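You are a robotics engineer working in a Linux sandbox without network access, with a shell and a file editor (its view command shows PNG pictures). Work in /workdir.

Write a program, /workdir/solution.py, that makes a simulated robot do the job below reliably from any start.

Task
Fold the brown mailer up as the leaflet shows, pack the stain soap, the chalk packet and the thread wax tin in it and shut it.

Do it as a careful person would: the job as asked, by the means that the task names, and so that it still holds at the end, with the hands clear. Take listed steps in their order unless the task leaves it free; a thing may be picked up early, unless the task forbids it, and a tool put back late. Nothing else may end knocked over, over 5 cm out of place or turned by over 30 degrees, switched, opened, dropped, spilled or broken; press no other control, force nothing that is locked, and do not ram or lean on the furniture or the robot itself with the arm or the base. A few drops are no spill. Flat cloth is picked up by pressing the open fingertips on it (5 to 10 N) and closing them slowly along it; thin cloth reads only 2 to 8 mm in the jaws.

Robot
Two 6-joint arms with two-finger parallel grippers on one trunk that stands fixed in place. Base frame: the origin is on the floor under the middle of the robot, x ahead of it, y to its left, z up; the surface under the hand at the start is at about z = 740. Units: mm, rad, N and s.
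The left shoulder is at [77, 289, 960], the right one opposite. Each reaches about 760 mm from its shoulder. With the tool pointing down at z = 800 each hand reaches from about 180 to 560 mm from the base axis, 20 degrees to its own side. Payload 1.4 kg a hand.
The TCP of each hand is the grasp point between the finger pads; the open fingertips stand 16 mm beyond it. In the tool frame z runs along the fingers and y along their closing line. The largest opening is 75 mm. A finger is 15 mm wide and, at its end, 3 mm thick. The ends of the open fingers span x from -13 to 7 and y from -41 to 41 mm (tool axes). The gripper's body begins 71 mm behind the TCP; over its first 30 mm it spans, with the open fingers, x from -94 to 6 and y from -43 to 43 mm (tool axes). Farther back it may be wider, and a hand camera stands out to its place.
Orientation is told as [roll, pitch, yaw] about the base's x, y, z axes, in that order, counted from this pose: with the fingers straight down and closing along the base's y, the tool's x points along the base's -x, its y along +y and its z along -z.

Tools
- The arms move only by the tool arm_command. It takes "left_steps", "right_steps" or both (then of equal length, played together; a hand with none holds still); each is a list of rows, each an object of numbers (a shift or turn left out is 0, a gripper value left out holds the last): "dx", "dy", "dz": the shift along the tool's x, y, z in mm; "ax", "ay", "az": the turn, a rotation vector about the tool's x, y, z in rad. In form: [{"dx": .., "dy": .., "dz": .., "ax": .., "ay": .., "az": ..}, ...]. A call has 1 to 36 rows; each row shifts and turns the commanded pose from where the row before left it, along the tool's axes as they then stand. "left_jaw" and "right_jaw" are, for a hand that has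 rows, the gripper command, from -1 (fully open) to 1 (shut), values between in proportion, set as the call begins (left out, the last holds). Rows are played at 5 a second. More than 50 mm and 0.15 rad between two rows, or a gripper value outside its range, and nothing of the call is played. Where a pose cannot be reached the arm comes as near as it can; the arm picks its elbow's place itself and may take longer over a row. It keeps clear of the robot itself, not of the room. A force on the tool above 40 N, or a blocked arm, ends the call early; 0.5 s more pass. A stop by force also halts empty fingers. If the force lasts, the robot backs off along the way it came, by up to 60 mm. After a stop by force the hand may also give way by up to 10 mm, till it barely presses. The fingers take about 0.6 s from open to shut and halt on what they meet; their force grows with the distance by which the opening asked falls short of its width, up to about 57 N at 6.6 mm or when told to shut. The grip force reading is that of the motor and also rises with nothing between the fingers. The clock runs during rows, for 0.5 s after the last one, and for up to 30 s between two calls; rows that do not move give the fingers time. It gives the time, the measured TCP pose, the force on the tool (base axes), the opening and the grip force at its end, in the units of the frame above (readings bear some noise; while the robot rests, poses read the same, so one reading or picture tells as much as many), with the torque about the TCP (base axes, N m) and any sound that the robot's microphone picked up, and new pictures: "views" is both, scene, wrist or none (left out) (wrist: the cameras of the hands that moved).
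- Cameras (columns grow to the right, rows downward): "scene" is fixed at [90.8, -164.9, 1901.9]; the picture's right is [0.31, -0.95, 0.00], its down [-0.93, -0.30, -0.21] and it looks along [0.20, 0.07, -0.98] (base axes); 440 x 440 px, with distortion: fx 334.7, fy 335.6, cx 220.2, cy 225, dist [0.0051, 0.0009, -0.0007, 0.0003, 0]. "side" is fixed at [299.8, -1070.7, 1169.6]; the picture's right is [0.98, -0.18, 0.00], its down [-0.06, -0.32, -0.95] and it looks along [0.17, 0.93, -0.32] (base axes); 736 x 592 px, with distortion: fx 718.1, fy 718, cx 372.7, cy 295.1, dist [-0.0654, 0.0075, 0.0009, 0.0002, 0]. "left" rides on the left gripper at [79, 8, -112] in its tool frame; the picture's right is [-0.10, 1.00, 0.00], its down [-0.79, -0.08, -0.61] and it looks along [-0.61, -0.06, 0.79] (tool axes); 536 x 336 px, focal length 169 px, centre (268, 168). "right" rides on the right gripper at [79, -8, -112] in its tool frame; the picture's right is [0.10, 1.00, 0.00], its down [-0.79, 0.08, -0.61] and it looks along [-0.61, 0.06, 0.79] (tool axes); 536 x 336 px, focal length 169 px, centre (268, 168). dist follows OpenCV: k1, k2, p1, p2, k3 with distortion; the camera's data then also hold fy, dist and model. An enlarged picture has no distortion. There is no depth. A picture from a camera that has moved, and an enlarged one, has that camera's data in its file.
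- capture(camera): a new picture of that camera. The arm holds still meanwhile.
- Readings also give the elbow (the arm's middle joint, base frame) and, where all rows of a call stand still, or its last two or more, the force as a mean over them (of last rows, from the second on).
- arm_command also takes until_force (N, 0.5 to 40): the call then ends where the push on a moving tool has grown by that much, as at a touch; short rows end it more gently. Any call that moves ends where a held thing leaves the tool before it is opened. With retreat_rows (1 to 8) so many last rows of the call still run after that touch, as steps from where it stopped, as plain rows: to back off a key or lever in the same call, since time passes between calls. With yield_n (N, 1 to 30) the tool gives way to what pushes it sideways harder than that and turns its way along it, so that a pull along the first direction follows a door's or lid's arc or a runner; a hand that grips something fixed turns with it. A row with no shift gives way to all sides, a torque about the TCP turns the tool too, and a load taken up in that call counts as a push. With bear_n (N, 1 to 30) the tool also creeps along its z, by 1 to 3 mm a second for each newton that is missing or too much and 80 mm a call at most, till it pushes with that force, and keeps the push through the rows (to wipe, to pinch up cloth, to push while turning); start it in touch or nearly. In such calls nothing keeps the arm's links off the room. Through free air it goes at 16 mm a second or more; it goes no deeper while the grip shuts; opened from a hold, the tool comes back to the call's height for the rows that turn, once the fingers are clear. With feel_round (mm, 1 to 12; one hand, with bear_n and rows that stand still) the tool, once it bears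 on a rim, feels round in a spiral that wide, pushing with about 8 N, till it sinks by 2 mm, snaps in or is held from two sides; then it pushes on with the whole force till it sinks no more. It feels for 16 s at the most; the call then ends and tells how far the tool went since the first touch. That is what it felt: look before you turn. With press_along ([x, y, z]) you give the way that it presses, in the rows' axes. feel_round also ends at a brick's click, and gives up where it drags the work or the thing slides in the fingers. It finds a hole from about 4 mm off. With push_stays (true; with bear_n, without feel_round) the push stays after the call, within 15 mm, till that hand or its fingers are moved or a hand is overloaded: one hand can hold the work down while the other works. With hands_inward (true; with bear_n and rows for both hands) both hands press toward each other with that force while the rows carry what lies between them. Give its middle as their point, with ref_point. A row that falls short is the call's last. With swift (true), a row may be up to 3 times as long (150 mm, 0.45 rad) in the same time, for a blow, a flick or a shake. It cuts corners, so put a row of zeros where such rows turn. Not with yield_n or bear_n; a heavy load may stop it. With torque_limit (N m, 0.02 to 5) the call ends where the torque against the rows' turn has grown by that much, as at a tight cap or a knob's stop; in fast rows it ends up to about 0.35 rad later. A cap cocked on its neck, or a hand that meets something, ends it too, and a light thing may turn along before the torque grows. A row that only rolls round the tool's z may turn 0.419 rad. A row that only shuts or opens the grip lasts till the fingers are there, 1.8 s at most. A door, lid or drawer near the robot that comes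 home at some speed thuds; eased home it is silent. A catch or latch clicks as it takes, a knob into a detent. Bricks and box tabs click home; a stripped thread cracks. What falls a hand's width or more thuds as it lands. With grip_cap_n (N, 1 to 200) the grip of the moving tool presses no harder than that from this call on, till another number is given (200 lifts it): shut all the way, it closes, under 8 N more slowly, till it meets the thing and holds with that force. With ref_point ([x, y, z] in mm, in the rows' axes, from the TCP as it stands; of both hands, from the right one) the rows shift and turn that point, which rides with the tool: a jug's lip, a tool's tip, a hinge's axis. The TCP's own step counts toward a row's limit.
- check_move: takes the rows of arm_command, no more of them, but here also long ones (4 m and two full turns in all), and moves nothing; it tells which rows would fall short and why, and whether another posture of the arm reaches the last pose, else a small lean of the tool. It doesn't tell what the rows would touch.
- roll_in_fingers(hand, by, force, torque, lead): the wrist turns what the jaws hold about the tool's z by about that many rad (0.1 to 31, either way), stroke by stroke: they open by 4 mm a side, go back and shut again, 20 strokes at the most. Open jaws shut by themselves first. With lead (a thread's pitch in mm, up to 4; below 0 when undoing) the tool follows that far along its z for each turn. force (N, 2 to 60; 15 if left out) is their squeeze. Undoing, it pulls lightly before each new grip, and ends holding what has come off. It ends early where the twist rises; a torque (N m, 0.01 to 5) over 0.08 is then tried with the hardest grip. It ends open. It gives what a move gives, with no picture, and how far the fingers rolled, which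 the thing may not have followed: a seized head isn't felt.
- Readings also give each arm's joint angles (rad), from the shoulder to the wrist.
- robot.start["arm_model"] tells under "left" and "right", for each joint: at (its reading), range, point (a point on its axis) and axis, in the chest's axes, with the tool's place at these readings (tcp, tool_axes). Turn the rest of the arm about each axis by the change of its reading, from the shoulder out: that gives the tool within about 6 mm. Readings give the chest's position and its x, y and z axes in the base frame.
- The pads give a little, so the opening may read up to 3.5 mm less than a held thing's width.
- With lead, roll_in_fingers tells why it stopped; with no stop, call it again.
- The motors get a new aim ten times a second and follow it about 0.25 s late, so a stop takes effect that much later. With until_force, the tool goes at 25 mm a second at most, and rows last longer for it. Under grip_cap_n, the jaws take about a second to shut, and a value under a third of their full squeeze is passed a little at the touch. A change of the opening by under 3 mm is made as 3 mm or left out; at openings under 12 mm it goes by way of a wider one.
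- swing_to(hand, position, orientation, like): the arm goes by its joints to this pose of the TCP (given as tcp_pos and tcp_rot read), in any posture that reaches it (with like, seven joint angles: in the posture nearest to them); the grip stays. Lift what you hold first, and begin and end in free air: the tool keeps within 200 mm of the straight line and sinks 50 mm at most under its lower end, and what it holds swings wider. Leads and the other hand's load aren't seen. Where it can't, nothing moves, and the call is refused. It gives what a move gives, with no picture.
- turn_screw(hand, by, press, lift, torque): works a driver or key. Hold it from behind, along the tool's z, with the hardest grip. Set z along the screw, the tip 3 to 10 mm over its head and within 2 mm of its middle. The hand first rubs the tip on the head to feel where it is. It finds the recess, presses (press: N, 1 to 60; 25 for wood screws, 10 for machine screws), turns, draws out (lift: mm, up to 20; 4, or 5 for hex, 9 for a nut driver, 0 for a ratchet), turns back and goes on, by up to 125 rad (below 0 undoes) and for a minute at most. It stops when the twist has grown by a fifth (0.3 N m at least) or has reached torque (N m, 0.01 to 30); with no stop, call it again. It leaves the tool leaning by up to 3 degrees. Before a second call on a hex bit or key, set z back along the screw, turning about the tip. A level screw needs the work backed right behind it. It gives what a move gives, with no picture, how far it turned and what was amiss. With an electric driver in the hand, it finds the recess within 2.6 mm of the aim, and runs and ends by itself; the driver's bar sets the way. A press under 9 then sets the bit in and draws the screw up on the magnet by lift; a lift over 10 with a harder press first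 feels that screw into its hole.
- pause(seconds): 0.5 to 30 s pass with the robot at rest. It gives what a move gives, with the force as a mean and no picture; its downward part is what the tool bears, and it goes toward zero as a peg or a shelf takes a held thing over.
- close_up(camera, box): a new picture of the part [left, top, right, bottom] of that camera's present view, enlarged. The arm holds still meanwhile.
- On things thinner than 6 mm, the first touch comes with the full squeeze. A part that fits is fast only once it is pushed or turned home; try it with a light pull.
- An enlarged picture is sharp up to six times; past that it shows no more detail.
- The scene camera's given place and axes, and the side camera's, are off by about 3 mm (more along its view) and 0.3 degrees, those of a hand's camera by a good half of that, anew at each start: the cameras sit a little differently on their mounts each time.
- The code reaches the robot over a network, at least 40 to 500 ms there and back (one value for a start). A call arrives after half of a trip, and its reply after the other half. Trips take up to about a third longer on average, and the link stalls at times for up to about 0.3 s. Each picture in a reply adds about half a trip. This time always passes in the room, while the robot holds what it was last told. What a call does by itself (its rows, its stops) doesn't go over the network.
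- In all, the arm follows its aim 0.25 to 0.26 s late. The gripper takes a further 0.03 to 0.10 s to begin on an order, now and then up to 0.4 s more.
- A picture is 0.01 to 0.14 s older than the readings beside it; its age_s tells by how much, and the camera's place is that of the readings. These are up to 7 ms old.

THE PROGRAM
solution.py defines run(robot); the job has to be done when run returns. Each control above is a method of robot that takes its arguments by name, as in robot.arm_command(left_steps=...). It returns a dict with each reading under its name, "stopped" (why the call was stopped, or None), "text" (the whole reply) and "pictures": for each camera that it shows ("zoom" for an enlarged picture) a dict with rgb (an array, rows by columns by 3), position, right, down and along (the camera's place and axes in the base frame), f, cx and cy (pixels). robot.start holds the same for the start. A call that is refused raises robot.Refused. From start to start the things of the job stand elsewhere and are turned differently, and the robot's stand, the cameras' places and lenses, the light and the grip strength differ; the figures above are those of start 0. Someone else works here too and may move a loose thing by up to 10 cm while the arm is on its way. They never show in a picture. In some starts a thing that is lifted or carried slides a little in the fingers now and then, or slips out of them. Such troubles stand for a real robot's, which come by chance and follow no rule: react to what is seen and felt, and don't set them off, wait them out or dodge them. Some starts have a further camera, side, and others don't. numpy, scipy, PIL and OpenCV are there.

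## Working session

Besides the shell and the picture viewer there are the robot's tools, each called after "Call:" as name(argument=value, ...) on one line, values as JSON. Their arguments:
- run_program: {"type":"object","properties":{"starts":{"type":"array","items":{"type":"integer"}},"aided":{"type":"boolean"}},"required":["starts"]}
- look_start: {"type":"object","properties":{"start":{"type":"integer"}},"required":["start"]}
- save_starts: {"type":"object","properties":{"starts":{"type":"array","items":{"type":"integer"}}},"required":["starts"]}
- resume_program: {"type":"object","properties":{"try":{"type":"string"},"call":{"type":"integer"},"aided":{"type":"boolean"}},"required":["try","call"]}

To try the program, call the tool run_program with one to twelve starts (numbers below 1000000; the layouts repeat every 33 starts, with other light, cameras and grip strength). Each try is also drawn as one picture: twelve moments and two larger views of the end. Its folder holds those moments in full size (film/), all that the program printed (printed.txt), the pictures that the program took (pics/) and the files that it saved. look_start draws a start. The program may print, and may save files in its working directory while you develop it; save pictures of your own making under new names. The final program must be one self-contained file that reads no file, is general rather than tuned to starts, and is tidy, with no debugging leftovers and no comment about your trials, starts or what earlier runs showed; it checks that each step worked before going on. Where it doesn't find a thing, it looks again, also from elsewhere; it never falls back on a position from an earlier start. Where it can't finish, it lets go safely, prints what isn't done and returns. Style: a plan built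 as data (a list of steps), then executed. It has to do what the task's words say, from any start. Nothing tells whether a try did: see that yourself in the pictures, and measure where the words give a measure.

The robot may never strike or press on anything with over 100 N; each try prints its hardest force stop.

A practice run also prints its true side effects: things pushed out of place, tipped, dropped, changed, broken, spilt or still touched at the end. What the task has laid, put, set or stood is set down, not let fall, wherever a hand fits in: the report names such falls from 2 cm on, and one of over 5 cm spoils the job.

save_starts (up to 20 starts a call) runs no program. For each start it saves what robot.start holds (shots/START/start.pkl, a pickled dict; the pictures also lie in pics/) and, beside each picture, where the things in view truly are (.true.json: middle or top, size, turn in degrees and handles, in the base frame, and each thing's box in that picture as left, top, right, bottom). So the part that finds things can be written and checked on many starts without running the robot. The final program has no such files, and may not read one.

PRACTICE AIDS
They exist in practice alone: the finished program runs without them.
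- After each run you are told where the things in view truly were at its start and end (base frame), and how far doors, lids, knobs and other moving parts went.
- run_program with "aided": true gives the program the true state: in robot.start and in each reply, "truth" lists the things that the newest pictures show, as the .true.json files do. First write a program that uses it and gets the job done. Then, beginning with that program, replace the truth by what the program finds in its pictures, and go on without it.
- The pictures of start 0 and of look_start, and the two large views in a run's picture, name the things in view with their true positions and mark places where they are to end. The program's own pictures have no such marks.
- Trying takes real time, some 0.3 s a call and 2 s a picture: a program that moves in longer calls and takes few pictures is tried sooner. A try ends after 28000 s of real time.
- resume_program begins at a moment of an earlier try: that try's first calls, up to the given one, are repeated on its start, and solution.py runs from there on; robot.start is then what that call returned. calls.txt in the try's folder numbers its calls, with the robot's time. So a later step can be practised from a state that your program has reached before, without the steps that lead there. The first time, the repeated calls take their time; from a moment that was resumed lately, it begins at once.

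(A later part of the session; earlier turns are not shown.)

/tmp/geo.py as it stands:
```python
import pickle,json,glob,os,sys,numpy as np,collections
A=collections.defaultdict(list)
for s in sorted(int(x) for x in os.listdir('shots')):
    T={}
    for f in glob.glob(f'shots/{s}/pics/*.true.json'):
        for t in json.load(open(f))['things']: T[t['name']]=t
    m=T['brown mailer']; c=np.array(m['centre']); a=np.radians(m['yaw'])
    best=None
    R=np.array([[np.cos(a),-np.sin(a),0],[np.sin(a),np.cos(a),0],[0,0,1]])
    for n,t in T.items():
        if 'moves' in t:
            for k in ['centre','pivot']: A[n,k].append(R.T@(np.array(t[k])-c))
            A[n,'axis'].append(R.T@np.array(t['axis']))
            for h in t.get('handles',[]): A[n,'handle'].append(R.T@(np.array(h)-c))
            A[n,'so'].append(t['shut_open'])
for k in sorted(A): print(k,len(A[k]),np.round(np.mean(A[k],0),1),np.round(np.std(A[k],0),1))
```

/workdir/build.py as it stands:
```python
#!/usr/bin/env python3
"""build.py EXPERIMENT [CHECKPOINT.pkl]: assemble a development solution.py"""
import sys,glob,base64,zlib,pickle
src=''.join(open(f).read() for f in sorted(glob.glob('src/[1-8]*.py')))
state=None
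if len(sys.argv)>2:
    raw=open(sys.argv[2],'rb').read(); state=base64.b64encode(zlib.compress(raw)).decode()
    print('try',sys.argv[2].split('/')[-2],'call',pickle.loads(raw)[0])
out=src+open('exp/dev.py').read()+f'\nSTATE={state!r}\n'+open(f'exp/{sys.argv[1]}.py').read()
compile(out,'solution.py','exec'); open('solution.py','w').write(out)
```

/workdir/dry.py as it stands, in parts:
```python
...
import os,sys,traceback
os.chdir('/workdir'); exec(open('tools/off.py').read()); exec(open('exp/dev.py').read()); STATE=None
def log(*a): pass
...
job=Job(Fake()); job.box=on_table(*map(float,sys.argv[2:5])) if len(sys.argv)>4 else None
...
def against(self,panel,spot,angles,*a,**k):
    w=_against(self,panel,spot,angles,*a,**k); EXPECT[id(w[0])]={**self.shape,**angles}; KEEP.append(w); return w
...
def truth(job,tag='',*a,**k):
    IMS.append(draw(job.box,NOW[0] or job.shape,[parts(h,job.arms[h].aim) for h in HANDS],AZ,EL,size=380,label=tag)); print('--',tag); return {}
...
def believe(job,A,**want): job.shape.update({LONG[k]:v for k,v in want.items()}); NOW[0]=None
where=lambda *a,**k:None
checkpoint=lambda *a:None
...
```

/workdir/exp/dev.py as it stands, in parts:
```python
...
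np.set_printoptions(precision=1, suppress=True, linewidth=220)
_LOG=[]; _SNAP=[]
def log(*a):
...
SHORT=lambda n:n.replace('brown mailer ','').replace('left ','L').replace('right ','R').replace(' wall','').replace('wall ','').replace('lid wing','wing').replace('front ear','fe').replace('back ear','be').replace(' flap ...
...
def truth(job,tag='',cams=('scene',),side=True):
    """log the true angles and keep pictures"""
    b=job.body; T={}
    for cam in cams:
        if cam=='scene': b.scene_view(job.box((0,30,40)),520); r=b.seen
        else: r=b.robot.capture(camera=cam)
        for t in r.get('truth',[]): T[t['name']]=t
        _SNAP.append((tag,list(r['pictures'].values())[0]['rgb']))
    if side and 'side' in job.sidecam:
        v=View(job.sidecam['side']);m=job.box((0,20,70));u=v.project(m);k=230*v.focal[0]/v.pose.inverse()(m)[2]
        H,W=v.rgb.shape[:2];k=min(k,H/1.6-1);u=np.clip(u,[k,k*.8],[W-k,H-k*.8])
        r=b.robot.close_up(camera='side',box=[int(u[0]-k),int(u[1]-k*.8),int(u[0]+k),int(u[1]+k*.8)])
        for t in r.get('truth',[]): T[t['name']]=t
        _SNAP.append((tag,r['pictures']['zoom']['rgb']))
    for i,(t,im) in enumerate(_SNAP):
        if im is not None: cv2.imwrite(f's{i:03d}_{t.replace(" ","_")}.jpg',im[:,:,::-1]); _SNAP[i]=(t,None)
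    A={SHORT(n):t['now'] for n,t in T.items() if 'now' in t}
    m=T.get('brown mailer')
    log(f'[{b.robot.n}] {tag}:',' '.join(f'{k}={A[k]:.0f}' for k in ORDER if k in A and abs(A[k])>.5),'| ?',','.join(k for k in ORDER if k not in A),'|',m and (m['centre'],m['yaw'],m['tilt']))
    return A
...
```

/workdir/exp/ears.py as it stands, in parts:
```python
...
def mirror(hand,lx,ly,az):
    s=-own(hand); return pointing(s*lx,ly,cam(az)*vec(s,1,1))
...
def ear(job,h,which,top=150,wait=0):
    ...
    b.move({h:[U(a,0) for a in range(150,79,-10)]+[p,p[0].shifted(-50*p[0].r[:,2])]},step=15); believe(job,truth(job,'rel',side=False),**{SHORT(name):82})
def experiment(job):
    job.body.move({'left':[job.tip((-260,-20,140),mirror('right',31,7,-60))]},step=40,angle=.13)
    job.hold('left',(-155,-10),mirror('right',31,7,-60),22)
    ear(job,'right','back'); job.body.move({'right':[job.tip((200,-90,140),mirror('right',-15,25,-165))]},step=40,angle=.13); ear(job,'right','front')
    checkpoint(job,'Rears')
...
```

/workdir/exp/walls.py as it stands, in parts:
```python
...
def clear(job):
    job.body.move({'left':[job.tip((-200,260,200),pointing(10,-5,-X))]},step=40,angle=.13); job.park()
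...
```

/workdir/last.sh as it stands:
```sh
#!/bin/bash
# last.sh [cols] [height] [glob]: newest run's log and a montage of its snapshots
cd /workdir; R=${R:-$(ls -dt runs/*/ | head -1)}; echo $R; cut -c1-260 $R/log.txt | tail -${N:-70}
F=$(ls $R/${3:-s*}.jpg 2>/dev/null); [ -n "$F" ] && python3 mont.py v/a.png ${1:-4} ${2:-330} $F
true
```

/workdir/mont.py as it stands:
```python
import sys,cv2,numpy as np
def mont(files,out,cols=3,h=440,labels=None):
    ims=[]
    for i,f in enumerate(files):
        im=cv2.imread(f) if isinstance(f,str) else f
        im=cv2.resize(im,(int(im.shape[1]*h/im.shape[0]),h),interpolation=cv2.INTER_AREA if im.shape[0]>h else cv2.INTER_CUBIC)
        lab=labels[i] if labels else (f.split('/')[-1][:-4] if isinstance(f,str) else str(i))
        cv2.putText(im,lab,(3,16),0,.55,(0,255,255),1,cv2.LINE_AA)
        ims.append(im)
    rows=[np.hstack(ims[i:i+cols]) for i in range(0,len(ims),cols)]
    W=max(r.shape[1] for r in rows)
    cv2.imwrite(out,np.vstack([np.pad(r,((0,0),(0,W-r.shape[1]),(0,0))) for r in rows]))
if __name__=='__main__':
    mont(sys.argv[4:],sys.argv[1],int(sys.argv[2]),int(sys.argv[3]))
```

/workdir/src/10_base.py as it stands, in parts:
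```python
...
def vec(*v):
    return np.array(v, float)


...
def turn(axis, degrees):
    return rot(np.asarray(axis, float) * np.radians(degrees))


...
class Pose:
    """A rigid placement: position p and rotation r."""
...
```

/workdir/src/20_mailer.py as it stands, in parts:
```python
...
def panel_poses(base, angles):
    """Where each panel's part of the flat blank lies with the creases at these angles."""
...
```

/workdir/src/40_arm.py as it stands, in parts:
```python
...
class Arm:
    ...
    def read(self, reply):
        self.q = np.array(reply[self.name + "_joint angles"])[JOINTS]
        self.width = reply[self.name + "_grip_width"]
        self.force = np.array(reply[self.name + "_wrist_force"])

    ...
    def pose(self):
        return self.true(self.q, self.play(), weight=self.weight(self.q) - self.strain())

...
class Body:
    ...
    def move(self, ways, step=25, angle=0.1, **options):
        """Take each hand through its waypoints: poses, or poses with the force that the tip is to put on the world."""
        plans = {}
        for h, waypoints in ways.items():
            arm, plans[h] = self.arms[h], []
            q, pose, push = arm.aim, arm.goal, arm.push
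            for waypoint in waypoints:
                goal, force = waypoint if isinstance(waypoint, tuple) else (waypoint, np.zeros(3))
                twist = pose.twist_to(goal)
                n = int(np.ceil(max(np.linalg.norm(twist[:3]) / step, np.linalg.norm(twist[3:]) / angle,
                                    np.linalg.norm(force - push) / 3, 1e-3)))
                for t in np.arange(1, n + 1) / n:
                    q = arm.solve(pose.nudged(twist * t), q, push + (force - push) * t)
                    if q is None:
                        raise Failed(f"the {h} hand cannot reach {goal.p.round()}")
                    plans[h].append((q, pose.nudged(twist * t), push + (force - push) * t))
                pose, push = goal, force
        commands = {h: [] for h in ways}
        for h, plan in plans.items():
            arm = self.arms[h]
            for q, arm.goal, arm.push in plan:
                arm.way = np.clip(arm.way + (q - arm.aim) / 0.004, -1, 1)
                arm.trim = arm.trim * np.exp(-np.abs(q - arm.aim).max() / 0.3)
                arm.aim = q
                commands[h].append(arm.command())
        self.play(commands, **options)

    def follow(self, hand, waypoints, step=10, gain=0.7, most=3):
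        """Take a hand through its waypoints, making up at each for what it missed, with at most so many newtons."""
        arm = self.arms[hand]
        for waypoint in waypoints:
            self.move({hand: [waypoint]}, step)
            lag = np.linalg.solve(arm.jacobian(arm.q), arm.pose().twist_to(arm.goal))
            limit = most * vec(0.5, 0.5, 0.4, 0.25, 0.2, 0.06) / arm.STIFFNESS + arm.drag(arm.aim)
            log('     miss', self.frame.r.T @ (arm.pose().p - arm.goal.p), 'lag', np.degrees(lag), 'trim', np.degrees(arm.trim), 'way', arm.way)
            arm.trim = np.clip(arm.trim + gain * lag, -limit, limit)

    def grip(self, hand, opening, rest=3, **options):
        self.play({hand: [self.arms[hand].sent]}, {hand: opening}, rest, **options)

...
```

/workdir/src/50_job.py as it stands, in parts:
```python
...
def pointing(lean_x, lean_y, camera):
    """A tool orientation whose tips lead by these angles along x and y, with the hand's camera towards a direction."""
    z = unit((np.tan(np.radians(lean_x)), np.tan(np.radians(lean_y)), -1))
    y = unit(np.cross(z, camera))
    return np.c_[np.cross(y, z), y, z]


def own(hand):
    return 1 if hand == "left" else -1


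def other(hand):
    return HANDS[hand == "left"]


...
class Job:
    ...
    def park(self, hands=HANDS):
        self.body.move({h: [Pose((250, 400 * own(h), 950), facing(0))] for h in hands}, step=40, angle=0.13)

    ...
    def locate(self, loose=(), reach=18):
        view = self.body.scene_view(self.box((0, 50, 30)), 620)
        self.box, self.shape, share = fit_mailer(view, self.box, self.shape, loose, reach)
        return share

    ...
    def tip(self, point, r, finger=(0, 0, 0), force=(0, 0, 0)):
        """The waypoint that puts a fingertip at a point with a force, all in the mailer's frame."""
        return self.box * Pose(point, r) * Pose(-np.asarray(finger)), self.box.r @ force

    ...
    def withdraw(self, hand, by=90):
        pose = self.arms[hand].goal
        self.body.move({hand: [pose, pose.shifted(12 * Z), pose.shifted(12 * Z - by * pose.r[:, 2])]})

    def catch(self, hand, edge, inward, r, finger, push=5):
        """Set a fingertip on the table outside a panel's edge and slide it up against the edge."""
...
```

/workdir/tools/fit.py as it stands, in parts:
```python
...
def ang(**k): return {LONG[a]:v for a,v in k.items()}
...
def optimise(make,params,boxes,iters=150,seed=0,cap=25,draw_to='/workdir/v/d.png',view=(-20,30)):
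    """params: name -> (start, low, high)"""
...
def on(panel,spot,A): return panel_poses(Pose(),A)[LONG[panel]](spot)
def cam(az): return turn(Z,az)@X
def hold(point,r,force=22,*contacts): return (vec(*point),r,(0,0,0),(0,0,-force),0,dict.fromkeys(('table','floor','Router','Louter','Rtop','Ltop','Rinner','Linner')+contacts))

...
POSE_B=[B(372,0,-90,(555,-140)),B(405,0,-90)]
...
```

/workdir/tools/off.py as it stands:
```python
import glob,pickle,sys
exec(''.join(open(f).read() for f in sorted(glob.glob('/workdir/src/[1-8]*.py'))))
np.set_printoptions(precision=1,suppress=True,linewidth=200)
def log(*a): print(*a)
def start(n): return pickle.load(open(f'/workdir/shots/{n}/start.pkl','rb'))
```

```bash
cd /workdir && python3 - <<'E'
s=open('src/40_arm.py').read()
s=s.replace("np.abs(q - arm.aim).max() / 0.3)","np.abs(q - arm.aim).max() / 0.9)")
s=s.replace("""            log('     miss', self.frame.r.T @ (arm.pose().p - arm.goal.p), 'lag', np.degrees(lag), 'trim', np.degrees(arm.trim), 'way', arm.way)\n""","""            TRACE.append(arm.pose().p - arm.goal.p)\n""")
open('src/40_arm.py','w').write(s)
s=open('exp/dev.py').read()
s=s.replace("_LOG=[]; _SNAP=[]","_LOG=[]; _SNAP=[]; TRACE=[]")
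s=s.replace("    b=job.body; T={}\n","    b=job.body; T={}\n    if TRACE: log('    misses',' '.join('(%.0f %.0f %.0f)'%tuple(job.box.r.T@m) for m in TRACE)); TRACE.clear()\n")
open('exp/dev.py','w').write(s)
s=open('exp/ears.py').read()
a=s.index("def experiment")
s=s[:a]+'''def ears(job,h):
    o=other(h); s=-own(h)
    job.body.move({o:[job.tip((-260*s,-20,140),mirror(h,31,7,-60))]},step=40,angle=.13)
    job.hold(o,(-155*s,-10),mirror(h,31,7,-60),22)
    ear(job,h,'back'); job.body.move({h:[job.tip((200*s,-90,120),mirror(h,-25,22,-150))]},step=40,angle=.13); ear(job,h,'front')
    job.body.move({h:[job.tip((260*s,-20,140),mirror(h,-31,7,-120))]},step=40,angle=.13); job.withdraw(o)
def experiment(job):
    job.withdraw('left'); job.body.move({'right':[job.tip((260,-20,140),mirror('right',-31,7,-120))]},step=40,angle=.13)
    ears(job,'left'); job.park(); believe(job,truth(job,'ears')); log(job.locate(),job.box.p,job.box.yaw)
    checkpoint(job,'ears')
def dry(job):
    believe(job,{},front=76,back=72,lid=26,Lfe=-8,Rfe=83,Rbe=82); ears(job,'left'); job.park()
'''
open('exp/ears.py','w').write(s)
E
./dry.py ears 408 -3 -90 && ./build.py ears runs/041_start14/ck_Rears.pkl
```

```text
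          r arms 550 body 114 J 17 | 
          r arms 548 body 114 J 41 | 
          r arms 531 body 114 J 57 | r:f+/Router=0 r:f-/Router=0 r:f-/Rtop=5
          l arms 366 body 119 J 19 | 
          l arms 315 body 131 J 38 | r:f-/Rtop=5 l:f-/Lbe=0 l:f+/Lbe=4
          l arms 295 body 131 J 39 | l:f+/Lbe=0 l:f-/Lbe=0 r:f-/Rtop=5
-- 40
          l arms 261 body 131 J 42 | l:f+/Lbe=1 l:f-/Lbe=0 r:f-/Rtop=5
-- 90
          l arms 228 body 131 J 37 | l:f+/Lbe=3 l:f-/Lbe=2 r:f-/Rtop=5
-- top
          l arms 226 body 131 J 38 | l:f+/Lbe=2 l:f-/Lbe=1 r:f-/Rtop=5
-- rel
          l arms 338 body 81 J 29 | 
          l arms 336 body 63 J 18 | 
          l arms 285 body 64 J 17 | r:f-/Rtop=5 l:f+/Lfe=8 l:f-/Lfe=4
          l arms 283 body 79 J 20 | l:f+/Lfe=2 l:f-/Lfe=0 r:f-/Rtop=5
-- 40
          l arms 258 body 131 J 36 | l:f+/Lfe=1 l:f-/Lfe=1 r:f-/Rtop=5
-- 90
          l arms 218 body 131 J 24 | l:f+/Lfe=1 l:f-/Lfe=1 r:f-/Rtop=5 l:f+/Louter=8 l:f+/Ltop=7 l:f+/Linner=7
-- top
          l arms 218 body 131 J 24 | l:f+/Lfe=1 l:f+/Louter=8 l:f+/Ltop=7 l:f+/Linner=7 l:f-/Lfe=1 r:f-/Rtop=5
-- rel
          l arms 344 body 131 J 35 | 
          r arms 422 body 142 J 52 | r:f+/Router=0 r:f-/Router=0 r:f-/Rtop=5
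          lr arms 510 body 113 J 16 | 
try 041_start14 call 169
```

Call:
resume_program(try="041_start14", call=169, aided=true)

```text
start 14: the program ran to its end; ended at 449 s after 62 calls; force stops 0; side effects: none; picture: runs/042_start14/film.png
truly, at the start (base frame, mm): brown mailer middle [464.0, -52.0, 741.0], turned 4.0 degrees; stain soap middle [251.0, 278.0, 749.0], turned -108.0 degrees; brown mailer inside top [464.0, -48.0, 743.0], turned 4.0 degrees; chalk packet middle [346.0, 364.0, 748.0], turned -63.0 degrees; thread wax tin middle [315.0, -324.0, 748.0], turned 17.0 degrees; brown mailer left lid wing middle [334.0, 131.0, 741.0], turned to 0.0 degrees (shut 90.0, open 0.0); brown mailer left front ear middle [343.0, -154.0, 741.0], turned to -0.0 degrees (shut 90.0, open 0.0); brown mailer left back ear middle [331.0, 35.0, 741.0], turned to 0.0 degrees (shut 90.0, open 0.0); brown mailer left wall top middle [288.0, -63.0, 741.0], turned to 0.0 degrees (shut 90.0, open 0.0); brown mailer left outer wall middle [326.0, -60.0, 741.0], turned to 0.0 degrees (shut 90.0, open 0.0); brown mailer left inner wall middle [251.0, -65.0, 741.0], turned to 0.0 degrees (shut 90.0, open 0.0); brown mailer lid middle [452.0, 138.0, 741.0], turned to -0.0 degrees (shut 90.0, open 0.0); brown mailer tuck flap middle [446.0, 229.0, 741.0], turned to -0.0 degrees (shut 90.0, open 0.0); brown mailer back wall middle [458.0, 44.0, 741.0], turned to -0.0 degrees (shut 90.0, open 0.0); brown mailer front wall middle [470.0, -147.0, 741.0], turned to 0.0 degrees (shut 90.0, open 0.0); brown mailer right lid wing middle [570.0, 146.0, 741.0], turned to 0.0 degrees (shut 90.0, open 0.0)
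truly, at the end (base frame, mm): brown mailer middle [409.0, -3.0, 741.0], turned -90.0 degrees; stain soap middle [251.0, 278.0, 749.0], turned -108.0 degrees; brown mailer inside top [413.0, -3.0, 743.0], turned -90.0 degrees; chalk packet middle [346.0, 364.0, 748.0], turned -63.0 degrees; thread wax tin middle [315.0, -324.0, 748.0], turned 17.0 degrees; brown mailer right inner wall middle [409.0, -216.0, 743.0], turned to 0.5 degrees (shut 90.0, open 0.0); brown mailer left inner wall middle [408.0, 210.0, 742.0], turned to -0.0 degrees (shut 90.0, open 0.0); brown mailer right wall top middle [409.0, -179.0, 742.0], turned to 1.3 degrees (shut 90.0, open 0.0); brown mailer left wall top middle [409.0, 173.0, 742.0], turned to 1.0 degrees (shut 90.0, open 0.0); brown mailer right front ear middle [368.0, -106.0, 780.0], turned to 83.3 degrees (shut 90.0, open 0.0); brown mailer left front ear middle [367.0, 99.0, 780.0], turned to 84.6 degrees (shut 90.0, open 0.0); brown mailer right lid wing middle [482.0, -121.0, 867.0], turned to 0.0 degrees (shut 90.0, open 0.0); brown mailer right outer wall middle [409.0, -141.0, 741.0], turned to -0.0 degrees (shut 90.0, open 0.0); brown mailer left lid wing middle [482.0, 115.0, 867.0], turned to 0.0 degrees (shut 90.0, open 0.0); brown mailer left outer wall middle [409.0, 135.0, 742.0], turned to 0.0 degrees (shut 90.0, open 0.0); brown mailer right back ear middle [454.0, -107.0, 781.0], turned to 81.8 degrees (shut 90.0, open 0.0)
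truly, parts that move: brown mailer left lid wing turns from 90 (shut) to 0 (open) degrees: 0 at the start, 0 to 0 on the way, 0 at the end; brown mailer left front ear turns from 90 (shut) to 0 (open) degrees: -0 at the start, -8.2 to 155.9 on the way, 84.6 at the end; brown mailer left back ear turns from 90 (shut) to 0 (open) degrees: 0 at the start, -5.4 to 146.7 on the way, 79.4 at the end; brown mailer left wall top turns from 90 (shut) to 0 (open) degrees: 0 at the start, 0 to 1.4 on the way, 1 at the end; brown mailer left outer wall turns from 90 (shut) to 0 (open) degrees: 0 at the start, -0.1 to 0.9 on the way, 0 at the end; brown mailer left inner wall turns from 90 (shut) to 0 (open) degrees: 0 at the start, 0 to 0 on the way, -0 at the end; brown mailer lid turns from 90 (shut) to 0 (open) degrees: -0 at the start, -0 to 26 on the way, 26 at the end; brown mailer tuck flap turns from 90 (shut) to 0 (open) degrees: -0 at the start, -0 to 1.3 on the way, 1.3 at the end
```

```bash
cd /workdir && ./last.sh 6 280
```

```text
runs/042_start14/
    misses (-4 -2 -0) (-3 -0 -4) (-2 1 1) (4 -7 1) (4 -4 1) (3 -3 1) (-0 -3 0)
[183] 40: Lfe=-8 Rfe=83 Lbe=39 Rbe=82 Ltop=1 Rtop=1 | ? front,back,lid,Rwing,tuck | ([409.0, -4.0, 741.0], -90.0, 0)
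     l tip [-139.    36.4   16. ] miss [-0.4 -2.7  0.1] read [ 0.6 -4.9  2.6] felt [-0.1  0.2  0.6] w 0.0
    misses (-4 -0 0) (0 -4 -1) (-1 -3 -1) (0 -1 -0) (-0 5 3)
[189] 90: Lfe=-8 Rfe=83 Lbe=86 Rbe=82 Ltop=1 Rtop=1 | ? front,back,lid,Rwing,tuck | ([409.0, -3.0, 741.0], -90.0, 0)
     l tip [-107.8   22.7   19.3] miss [-0.3  5.   3.1] read [ 1.7 -3.4  2.2] felt [ 1.7  0.4 -0.4] w 0.0
    misses (1 3 5) (1 2 2) (-1 1 1) (-1 1 -0) (-1 2 1) (-0 5 2)
[197] top: back=80 Lfe=-8 Rfe=83 Lbe=147 Rbe=82 Ltop=1 Rtop=1 | ? front,Linner,lid,Rwing,tuck | ([409.0, -3.0, 741.0], -90.0, 0)
     l tip [-65.8  37.7  18.4] miss [-0.2  4.5  2.5] read [ 2.7  3.1 -3.7] felt [ 1.   0.8 -0.6] w 0.0
[199] rel: Lfe=-8 Rfe=83 Lbe=80 Rbe=82 Ltop=1 Rtop=1 | ? front,back,lid,Rwing,tuck | ([409.0, -3.0, 741.0], -90.0, 0)
    misses (-3 -6 0) (4 9 6) (3 2 2) (0 3 2) (1 -1 0) (1 -2 -1) (-1 -4 -2)
[209] 40: Lfe=27 Rfe=83 Lbe=79 Rbe=82 Ltop=1 Rtop=1 | ? front,back,lid,Lwing,tuck | ([409.0, -3.0, 742.0], -90.0, 0)
     l tip [-142.   -45.6   19.3] miss [-1.1 -4.3 -1.8] read [ 0.1  4.3 -1. ] felt [-1.4 -0.2  2.2] w 0.0
    misses (0 -0 1) (-0 -0 0) (-5 0 -2) (-1 4 1) (-1 -0 -0)
[215] 90: front=82 Lfe=87 Rfe=83 Lbe=79 Rbe=82 Ltop=1 Rtop=1 | ? back,lid,Lwing,Rwing,tuck | ([409.0, -3.0, 741.0], -90.0, 0)
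     l tip [-108.3  -19.8   26.3] miss [-0.8 -0.4 -0.5] read [ 2.3  5.  -2.4] felt [ 1.2 -0.5  0.4] w 0.0
    misses (-1 -2 -0) (0 -0 0) (-1 -2 -2) (0 1 1) (0 2 2) (-0 -6 -1)
[223] top: front=78 back=73 Lfe=156 Rfe=83 Lbe=79 Rbe=82 Ltop=1 Rtop=1 | ? Linner,lid,Lwing,Rwing,tuck | ([409.0, -3.0, 741.0], -90.0, 0)
     l tip [-63.4 -41.9  21.4] miss [-0.4 -6.  -1.1] read [ 1.8 -0.8 -2.5] felt [ 0.9 -0.8 -0.4] w 0.0
[225] rel: Lfe=85 Rfe=83 Lbe=79 Rbe=82 Ltop=1 Rtop=1 | ? front,back,lid,Rwing,tuck | ([409.0, -3.0, 741.0], -90.0, 0)
[230] ears: Lfe=85 Rfe=83 Rbe=82 Ltop=1 Rtop=1 | ? front,back,Lbe,lid,tuck | ([409.0, -3.0, 741.0], -90.0, 0)
0.4 [405.9  -3.3 740. ] -89.8
checkpoint ears at call 231
```

```bash
cd /workdir && cat > tools/o4.py <<'E'
exec(open('/workdir/tools/fit.py').read())
import sys
S=dict(front=77,back=73,lid=26,Lfe=85,Lbe=85,Rfe=88,Rbe=88)
if sys.argv[1]=='2': S.update(front=88,back=88,lid=8,Louter=90,Ltop=90,Linner=90,Lfe=90,Lbe=90)
def make(hx,hy,ha,hb,hc,y,a0,a1,a2,b,c):
    H=hold((hx,hy,3),pointing(ha,hb,cam(hc)),18); H[5].pop('Louter');H[5].pop('Ltop');H[5].pop('Linner')
    F=[]
    for th,ph,o in ((90,50,0),(92,90,60),(92,130,60),(90,170,30)):
        A=ang(**S,Router=th,Rtop=ph/2,Rinner=ph/2)
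        r=pointing(np.interp(ph,[50,90,170],[a0,a1,a2]),b,cam(c))
        F.append((A,{'left':H,'right':(on('Rinner',(179+45,y,-2),A),r,(0,o/2,0),(0,0,0),o,{'Rinner':1,'Router':1,'Rtop':1})}))
    return F
optimise(make,dict(hx=(-30,-55,0),hy=(-8,-25,5),ha=(22,0,35),hb=(15,0,30),hc=(-90,-160,-20),y=(-18,-30,0),a0=(-30,-40,-20),a1=(-22,-30,-15),a2=(-5,-10,0),b=(20,0,32),c=(-90,-90,-90)),POSE_B,iters=250,view=(15,25),draw_to=f'/workdir/v/{"de"[int(sys.argv[1])-1]}.png')
E
(python3 tools/o4.py 1) > v/ob.txt 2>&1 & (python3 tools/o4.py 2 > v/of.txt 2>&1); wait; cat v/ob.txt v/of.txt; python3 -c "
import cv2,numpy as np
a,b=cv2.imread('v/d.png'),cv2.imread('v/e.png'); cv2.imwrite('v/a.png',np.vstack([a,b]))"
```

```text
{'hx': -24, 'hy': -4, 'ha': 30, 'hb': 18, 'hc': -160, 'y': -30, 'a0': -30, 'a1': -15, 'a2': -5, 'b': 25, 'c': -90} 
   0|r:f-/Rfe@1=5 1|r:f-/Rfe@1=5 1|l:body/front@0=6 1|l:body/front@1=6 1|l:body/front@2=6 1|l:body/front@3=6 0|l:body/front@0=6 0|l:body/front@1=6
{'hx': -36, 'hy': -18, 'ha': 19, 'hb': 16, 'hc': -160, 'y': -28, 'a0': -33, 'a1': -21, 'a2': -10, 'b': 30, 'c': -90} 
   0|arms@1=2 1|arms@1=2 1|l:body/front@0=2 1|l:body/front@1=2 1|l:body/front@2=2 1|l:body/front@3=2 0|l:body/front@0=2 0|l:body/front@1=2
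```

View /workdir/v/a.png

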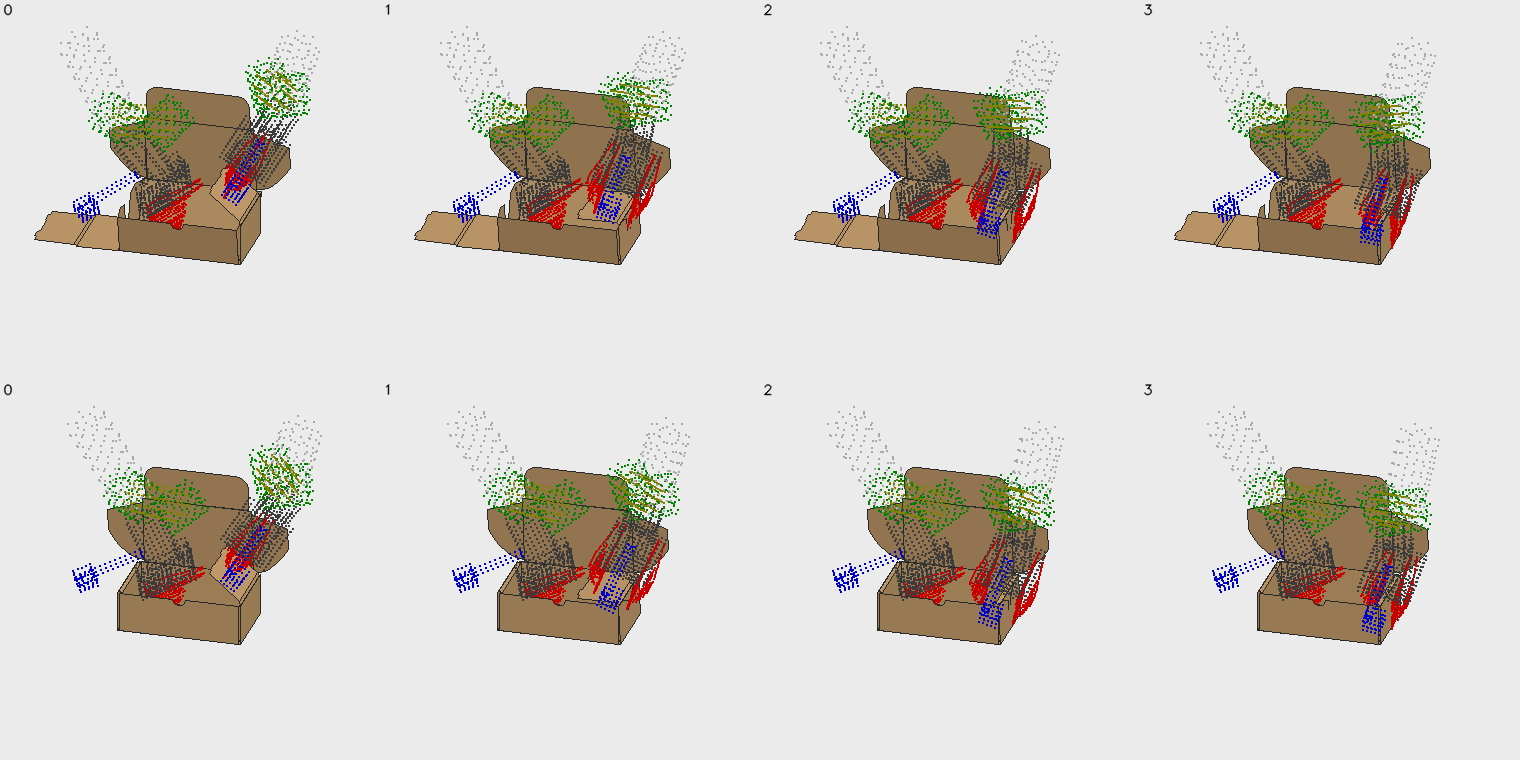

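```bash
cd /workdir && cat > exp/roll.py <<'E'
def cam(az): return turn(Z,az)@X
def mirror(hand,lx,ly,az):
    s=-own(hand); return pointing(s*lx,ly,cam(az)*vec(s,1,1))
def flap(h,th,ph): return {f'{h} outer':th,f'{h} top':ph/2,f'{h} inner':ph/2}
def hold_floor(job,h):
    b=job.body; o=other(h); s=-own(h); r=mirror(h,25,8,-165); p=vec(-28*s,-3,3)
    b.move({o:[job.tip(p+(-70*s,-35,120),r),job.tip(p+(-8*s,-5,70),r)]},jaws={o:0},step=40,angle=.13)
    b.follow(o,[job.tip(p+45*Z,r),job.tip(p+25*Z,r)])
    b.move({o:[job.tip(p+4*Z,r),job.tip(p,r,force=-20*Z)]},step=15)
def start_flap(job,h):
    b=job.body; s=-own(h); finger=vec(0,-20*s,0); r=mirror(h,-10,3,-90)
    b.move({h:[job.tip((s*270,0,70),r,finger)]},jaws={h:40},step=40,angle=.13)
    job.catch(h,(s*246,0),-s*X,r,finger)
    U=lambda th,ph,F,pre,out=0:job.against(f'{h} inner',(s*(246+out),0,0),flap(h,th,ph),r,finger,F,pre)
    b.move({h:[U(0,0,-4,8),U(0,0,-1,8)]})
    b.move({h:[U(1,2,.5,7),U(3,6,1,7),U(6,12,1.3,6.5),U(9,22,1.5,6),U(11,35,1.5,5.5),U(12,50,1.5,5)]},step=4); truth(job,'lift'); where(job,h)
    b.move({h:[U(12,50,0,1.5),U(7,36,0,.5,3),U(3,22,0,0,10),U(0,15,0,0,25)]},step=10); believe(job,truth(job,'gap',side=False),**{SHORT(k):v for k,v in flap(h,0,14).items()})
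def roll(job,h):
    b=job.body; s=-own(h); Y0=-20
    R=lambda th,ph:mirror(h,np.interp(th+ph,[20,140,180,220,260],[-38,-30,-20,-12,-4]),np.interp(th+ph,[20,140],[5,22]),-90)
    def V(th,ph,F,o=0,d=46,off=3,pre=0):
        return job.against(f'{h} inner',(s*(179+d),Y0,-off),flap(h,th,ph),R(th,ph),vec(0,s*o/2,0),F,pre)
    b.move({h:[job.tip((s*275,Y0,15),R(0,14))]},jaws={h:0},step=15)
    b.follow(h,[job.tip((s*255,Y0,5),R(0,14)),job.tip((s*238,Y0,5),R(0,14),force=-s*X)])
    b.follow(h,[V(th,ph,1.3,d=55,off=12-th/12) for th,ph in ((8,22),(18,28),(30,33),(45,38),(60,42),(75,46),(88,52))]); truth(job,'up'); where(job,h)
    for th,ph,o in ((92,62,15),(92,72,30),(92,82,45),(92,92,60)):
        b.move({h:[V(th,ph,2.5,o,d=50)]},jaws={h:o},step=10)
    truth(job,'over'); where(job,h)
    b.follow(h,[V(92,ph,3,60,d=44) for ph in (102,112,122,132)]); truth(job,'down'); where(job,h)
def experiment(job):
    hold_floor(job,'right'); where(job,'left'); start_flap(job,'right'); checkpoint(job,'gap'); roll(job,'right'); checkpoint(job,'down')
def dry(job):
    believe(job,{},front=77,back=73,lid=26,Lfe=85,Rfe=88,Rbe=88,Lbe=80); experiment(job)
E
./dry.py roll 408 -3 -90 && ./build.py roll runs/042_start14/ck_ears.pkl
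```

```text
          l arms 347 body 107 J 19 | l:j5/tuck=7
          l arms 347 body 114 J 64 | l:j5/tuck=0 l:link/tuck=1
          l arms 356 body 114 J 67 | l:j5/tuck=0 l:link/tuck=0 l:f+/floor=0 l:f-/floor=0 l:j5/lid=3
          r arms 198 body 115 J 20 | 
          r arms 174 body 165 J 45 | r:f-/Rinner=7
          r arms 176 body 163 J 57 | r:f+/Rinner=4 r:f-/Rinner=4
          r arms 154 body 163 J 57 | r:f+/Rinner=3 r:f-/Rinner=0
          r arms 140 body 164 J 58 | l:j5/lid=3 l:j5/tuck=0 l:link/tuck=4 r:f+/Rinner=3 r:f-/Rinner=0
          r arms 124 body 165 J 44 | l:j5/lid=3 l:j5/tuck=0 l:link/tuck=4 r:f+/Rinner=7 r:f-/Rinner=0
-- lift
          r arms 136 body 165 J 43 | l:j5/lid=3 l:j5/tuck=0 l:link/tuck=4 r:f-/Rinner=0
-- gap
          r arms 210 body 143 J 50 | 
          r arms 229 body 143 J 49 | r:f+/Rinner=0 r:f-/Rinner=1
          r arms 41 body 110 J 49 | l:j5/lid=3 l:j5/tuck=0 l:link/tuck=4 r:f+/Rinner=0 r:f-/Rinner=2
-- up
          r arms 33 body 106 J 54 | l:j5/lid=3 l:j5/tuck=0 l:link/tuck=4 r:f+/Rinner=1 r:f-/Rinner=1 l:f-/Rinner=8
          r arms 33 body 104 J 54 | l:j5/lid=3 l:j5/tuck=0 l:link/tuck=4 r:f+/Rinner=1 r:f-/Rinner=0
          r arms 32 body 103 J 53 | l:j5/lid=3 l:j5/tuck=0 l:link/tuck=4 r:f+/Rinner=1 r:f-/Rfe=7 r:f-/Router=5 r:f-/Rtop=0 r:f-/Rinner=0
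          r arms 29 body 102 J 53 | l:j5/lid=3 l:j5/tuck=0 l:link/tuck=4 r:f+/Rinner=1 r:f-/Rfe=0 r:f-/Router=0 r:f-/Rtop=6
-- over
          r arms 38 body 99 J 52 | l:j5/lid=3 l:j5/tuck=0 l:link/tuck=4 r:f+/Rinner=2 r:f-/Rfe=5 r:f-/Router=5 r:j5/tuck=7
-- down
try 042_start14 call 231
```

```bash
cd /workdir && python3 - <<'E'
s=open('exp/roll.py').read()
a=s.index("def hold_floor"); b=s.index("def start_flap")
s=s[:a]+'''def hold_wall(job,h,a=82,force=20):
    b=job.body; o=other(h); s=-own(h); r=mirror(h,24,90-a,180)
    spot=panel_poses(Pose(),{'front':a})['front']((-58*s,-104,1.5))
    b.move({o:[job.tip(spot+(-120*s,-15,110),r),job.tip(spot-70*r[:,2],r)]},jaws={o:40},step=40,angle=.13)
    b.follow(o,[job.tip(spot-40*r[:,2],r),job.tip(spot-15*r[:,2],r),job.tip(spot,r)])
    b.grip(o,0); b.move({o:[job.tip(spot,r,force=-force*Z)]}); believe(job,{},front=a)
'''+s[b:]
s=s.replace("hold_floor(job,'right')","hold_wall(job,'right')").replace("(s*270,0,70)","(s*270,-8,70)").replace("(s*246,0),-s*X","(s*246,-8),-s*X").replace("(s*(246+out),0,0)","(s*(246+out),-8,0)")
open('exp/roll.py','w').write(s)
E
./dry.py roll 408 -3 -90 && ./build.py roll runs/042_start14/ck_ears.pkl
```

```text
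          l arms 371 body 110 J 18 | 
          l arms 357 body 114 J 50 | 
          l arms 378 body 112 J 47 | l:f+/front=2 l:f-/front=0
          r arms 228 body 112 J 20 | 
          r arms 212 body 112 J 46 | r:f-/Rinner=7
          r arms 214 body 112 J 58 | r:f+/Rinner=4 r:f-/Rinner=4
          r arms 197 body 112 J 59 | r:f+/Rinner=3 r:f-/Rinner=0
          r arms 184 body 112 J 59 | l:f+/front=0 l:f-/front=0 r:f+/Rinner=3 r:f-/Rinner=0
          r arms 158 body 112 J 45 | l:f+/front=0 l:f-/front=0 r:f+/Rinner=7 r:f-/Rinner=0
-- lift
          r arms 168 body 112 J 44 | l:f+/front=0 l:f-/front=0 r:f-/Rinner=0
-- gap
          r arms 243 body 112 J 50 | 
          r arms 261 body 112 J 49 | r:f+/Rinner=0 r:f-/Rinner=1
          r arms 77 body 110 J 49 | l:f+/front=0 l:f-/front=0 r:f+/Rinner=0 r:f-/Rinner=2
-- up
          r arms 65 body 106 J 54 | l:f+/front=0 l:f-/front=0 r:f+/Rinner=1 r:f-/Rinner=1
          r arms 61 body 104 J 54 | l:f+/front=0 l:f-/front=0 r:f+/Rinner=1 r:f-/Rinner=0
          r arms 55 body 103 J 53 | l:f+/front=0 l:f-/front=0 r:f+/Rinner=1 r:f-/Rfe=7 r:f-/Router=5 r:f-/Rtop=0 r:f-/Rinner=0
          r arms 53 body 102 J 53 | l:f+/front=0 l:f-/front=0 r:f+/Rinner=1 r:f-/Rfe=0 r:f-/Router=0 r:f-/Rtop=6
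-- over
          r arms 62 body 99 J 52 | l:f+/front=0 l:f-/front=0 r:f+/Rinner=2 r:f-/Rfe=5 r:f-/Router=5 r:j5/tuck=7
-- down
try 042_start14 call 231
```

Call:
resume_program(try="042_start14", call=231, aided=true)

```text
start 14: the program ran to its end; ended at 512 s after 40 calls; force stops 0; side effects: order box front is still touched; order box right inner is still touched; picture: runs/043_start14/film.png
truly, at the start (base frame, mm): brown mailer middle [464.0, -52.0, 741.0], turned 4.0 degrees; stain soap middle [251.0, 278.0, 749.0], turned -108.0 degrees; brown mailer inside top [464.0, -48.0, 743.0], turned 4.0 degrees; chalk packet middle [346.0, 364.0, 748.0], turned -63.0 degrees; thread wax tin middle [315.0, -324.0, 748.0], turned 17.0 degrees; brown mailer left lid wing middle [334.0, 131.0, 741.0], turned to 0.0 degrees (shut 90.0, open 0.0); brown mailer left front ear middle [343.0, -154.0, 741.0], turned to -0.0 degrees (shut 90.0, open 0.0); brown mailer left back ear middle [331.0, 35.0, 741.0], turned to 0.0 degrees (shut 90.0, open 0.0); brown mailer left wall top middle [288.0, -63.0, 741.0], turned to 0.0 degrees (shut 90.0, open 0.0); brown mailer left outer wall middle [326.0, -60.0, 741.0], turned to 0.0 degrees (shut 90.0, open 0.0); brown mailer left inner wall middle [251.0, -65.0, 741.0], turned to 0.0 degrees (shut 90.0, open 0.0); brown mailer lid middle [452.0, 138.0, 741.0], turned to -0.0 degrees (shut 90.0, open 0.0); brown mailer tuck flap middle [446.0, 229.0, 741.0], turned to -0.0 degrees (shut 90.0, open 0.0); brown mailer back wall middle [458.0, 44.0, 741.0], turned to -0.0 degrees (shut 90.0, open 0.0); brown mailer front wall middle [470.0, -147.0, 741.0], turned to 0.0 degrees (shut 90.0, open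 0.0); brown mailer right lid wing middle [570.0, 146.0, 741.0], turned to 0.0 degrees (shut 90.0, open 0.0)
truly, at the end (base frame, mm): brown mailer middle [414.0, -3.0, 741.0], turned -90.0 degrees; stain soap middle [251.0, 278.0, 749.0], turned -108.0 degrees; brown mailer inside top [418.0, -3.0, 743.0], turned -90.0 degrees; chalk packet middle [346.0, 364.0, 748.0], turned -63.0 degrees; thread wax tin middle [315.0, -324.0, 748.0], turned 17.0 degrees; brown mailer right inner wall middle [415.0, -82.0, 790.0], turned to 105.1 degrees (shut 90.0, open 0.0); brown mailer right wall top middle [415.0, -106.0, 813.0], turned to 36.2 degrees (shut 90.0, open 0.0); brown mailer left front ear middle [373.0, 99.0, 779.0], turned to 84.6 degrees (shut 90.0, open 0.0); brown mailer right front ear middle [375.0, -104.0, 779.0], turned to 89.4 degrees (shut 90.0, open 0.0); brown mailer front wall middle [347.0, -4.0, 775.0], turned to 80.1 degrees (shut 90.0, open 0.0); brown mailer right outer wall middle [415.0, -107.0, 776.0], turned to 89.1 degrees (shut 90.0, open 0.0); brown mailer right back ear middle [457.0, -103.0, 780.0], turned to 89.2 degrees (shut 90.0, open 0.0); brown mailer left outer wall middle [413.0, 135.0, 742.0], turned to 0.1 degrees (shut 90.0, open 0.0); brown mailer lid middle [481.0, -3.0, 867.0], turned to 24.2 degrees (shut 90.0, open 0.0); brown mailer right lid wing middle [482.0, -121.0, 868.0], turned to 0.0 degrees (shut 90.0, open 0.0); brown mailer left back ear middle [457.0, 102.0, 780.0], turned to 79.4 degrees (shut 90.0, open 0.0)
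truly, parts that move: brown mailer left lid wing turns from 90 (shut) to 0 (open) degrees: 0 at the start, 0 to 0 on the way, 0 at the end; brown mailer left front ear turns from 90 (shut) to 0 (open) degrees: -0 at the start, -8.1 to 155.9 on the way, 84.6 at the end; brown mailer left back ear turns from 90 (shut) to 0 (open) degrees: 0 at the start, -5.4 to 146.7 on the way, 79.4 at the end; brown mailer left wall top turns from 90 (shut) to 0 (open) degrees: 0 at the start, 0 to 1.4 on the way, 0.9 at the end; brown mailer left outer wall turns from 90 (shut) to 0 (open) degrees: 0 at the start, -0.1 to 0.1 on the way, 0.1 at the end; brown mailer left inner wall turns from 90 (shut) to 0 (open) degrees: 0 at the start, 0 to 0 on the way, -0 at the end; brown mailer lid turns from 90 (shut) to 0 (open) degrees: -0 at the start, -0 to 24.4 on the way, 24.2 at the end; brown mailer tuck flap turns from 90 (shut) to 0 (open) degrees: -0 at the start, -0 to 1.1 on the way, 1.1 at the end
```

```bash
cd /workdir && ./last.sh 5 320
```

```text
runs/043_start14/
     l tip [-56.2 -65.3  44. ] miss [1.8 2.1 0.4] read [  1.8   0.3 -21.9] felt [  0.1  -0.  -20.1] w 2.5
  land [254.2  -9.4   1. ] catch [246.6  -8.8   0.7] felt [-5.  -0.3 -5. ]
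    misses (-3 -1 3) (-3 -3 -2) (1 2 2)
[245] lift: front=80 Lfe=85 Rfe=83 Lbe=79 Rbe=82 Ltop=1 Router=7 Rtop=43 Rinner=14 | ? back,Linner,lid,Lwing,tuck | ([414.0, -3.0, 742.0], -90.0, 0)
     r tip [185.7  -7.9  75.4] miss [-3.6  0.1 -6.3] read [-3.1 -0.9  1.5] felt [-2.6 -0.3 -1.9] w 40.1
[247] gap: front=80 back=74 Lfe=85 Rfe=83 Lbe=79 Rbe=82 Ltop=1 Rtop=19 | ? Linner,lid,Lwing,Rwing,tuck | ([414.0, -3.0, 742.0], -90.0, 0)
checkpoint gap at call 247
    misses (4 -1 2) (-1 -2 0) (-2 -0 1) (-1 -0 2) (0 0 -1) (-0 -1 -1) (-1 -1 0) (0 -1 -1) (1 -1 2)
[259] up: front=80 Lfe=85 Rfe=89 Lbe=79 Rbe=90 Router=89 Rtop=36 Rinner=8 lid=24 | ? back,Ltop,Linner,Lwing,tuck | ([414.0, -3.0, 742.0], -90.0, 0)
     r tip [ 66.  -21.5 118.6] miss [ 1.  -1.5  1.9] read [-0.3  0.8 -2.1] felt [-1.4  0.8 -2. ] w 0.0
[265] over: front=80 Lfe=85 Rfe=88 Lbe=79 Rbe=88 Router=85 Rtop=46 Rinner=64 lid=24 | ? back,Ltop,Linner,Lwing,tuck | ([414.0, -3.0, 741.0], -90.0, 0)
     r tip [ 49.9 -20.2  86.7] miss [-24.3  -0.2  20.4] read [  0.5   3.1 -10.8] felt [ 0.7  2.7 -9.3] w 59.2
    misses (-32 -1 23) (-33 -1 21) (-36 -1 26) (-40 -1 32)
[271] down: front=80 Lfe=85 Rfe=89 Lbe=79 Rbe=89 Router=89 Rtop=36 Rinner=105 lid=24 | ? back,Ltop,Linner,Lwing,tuck | ([414.0, -3.0, 741.0], -90.0, 0)
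     r tip [ 49.  -21.4  71.8] miss [-40.4  -1.4  31.7] read [  4.6   7.9 -21.2] felt [  4.5   6.9 -24.2] w 58.5
checkpoint down at call 271
```

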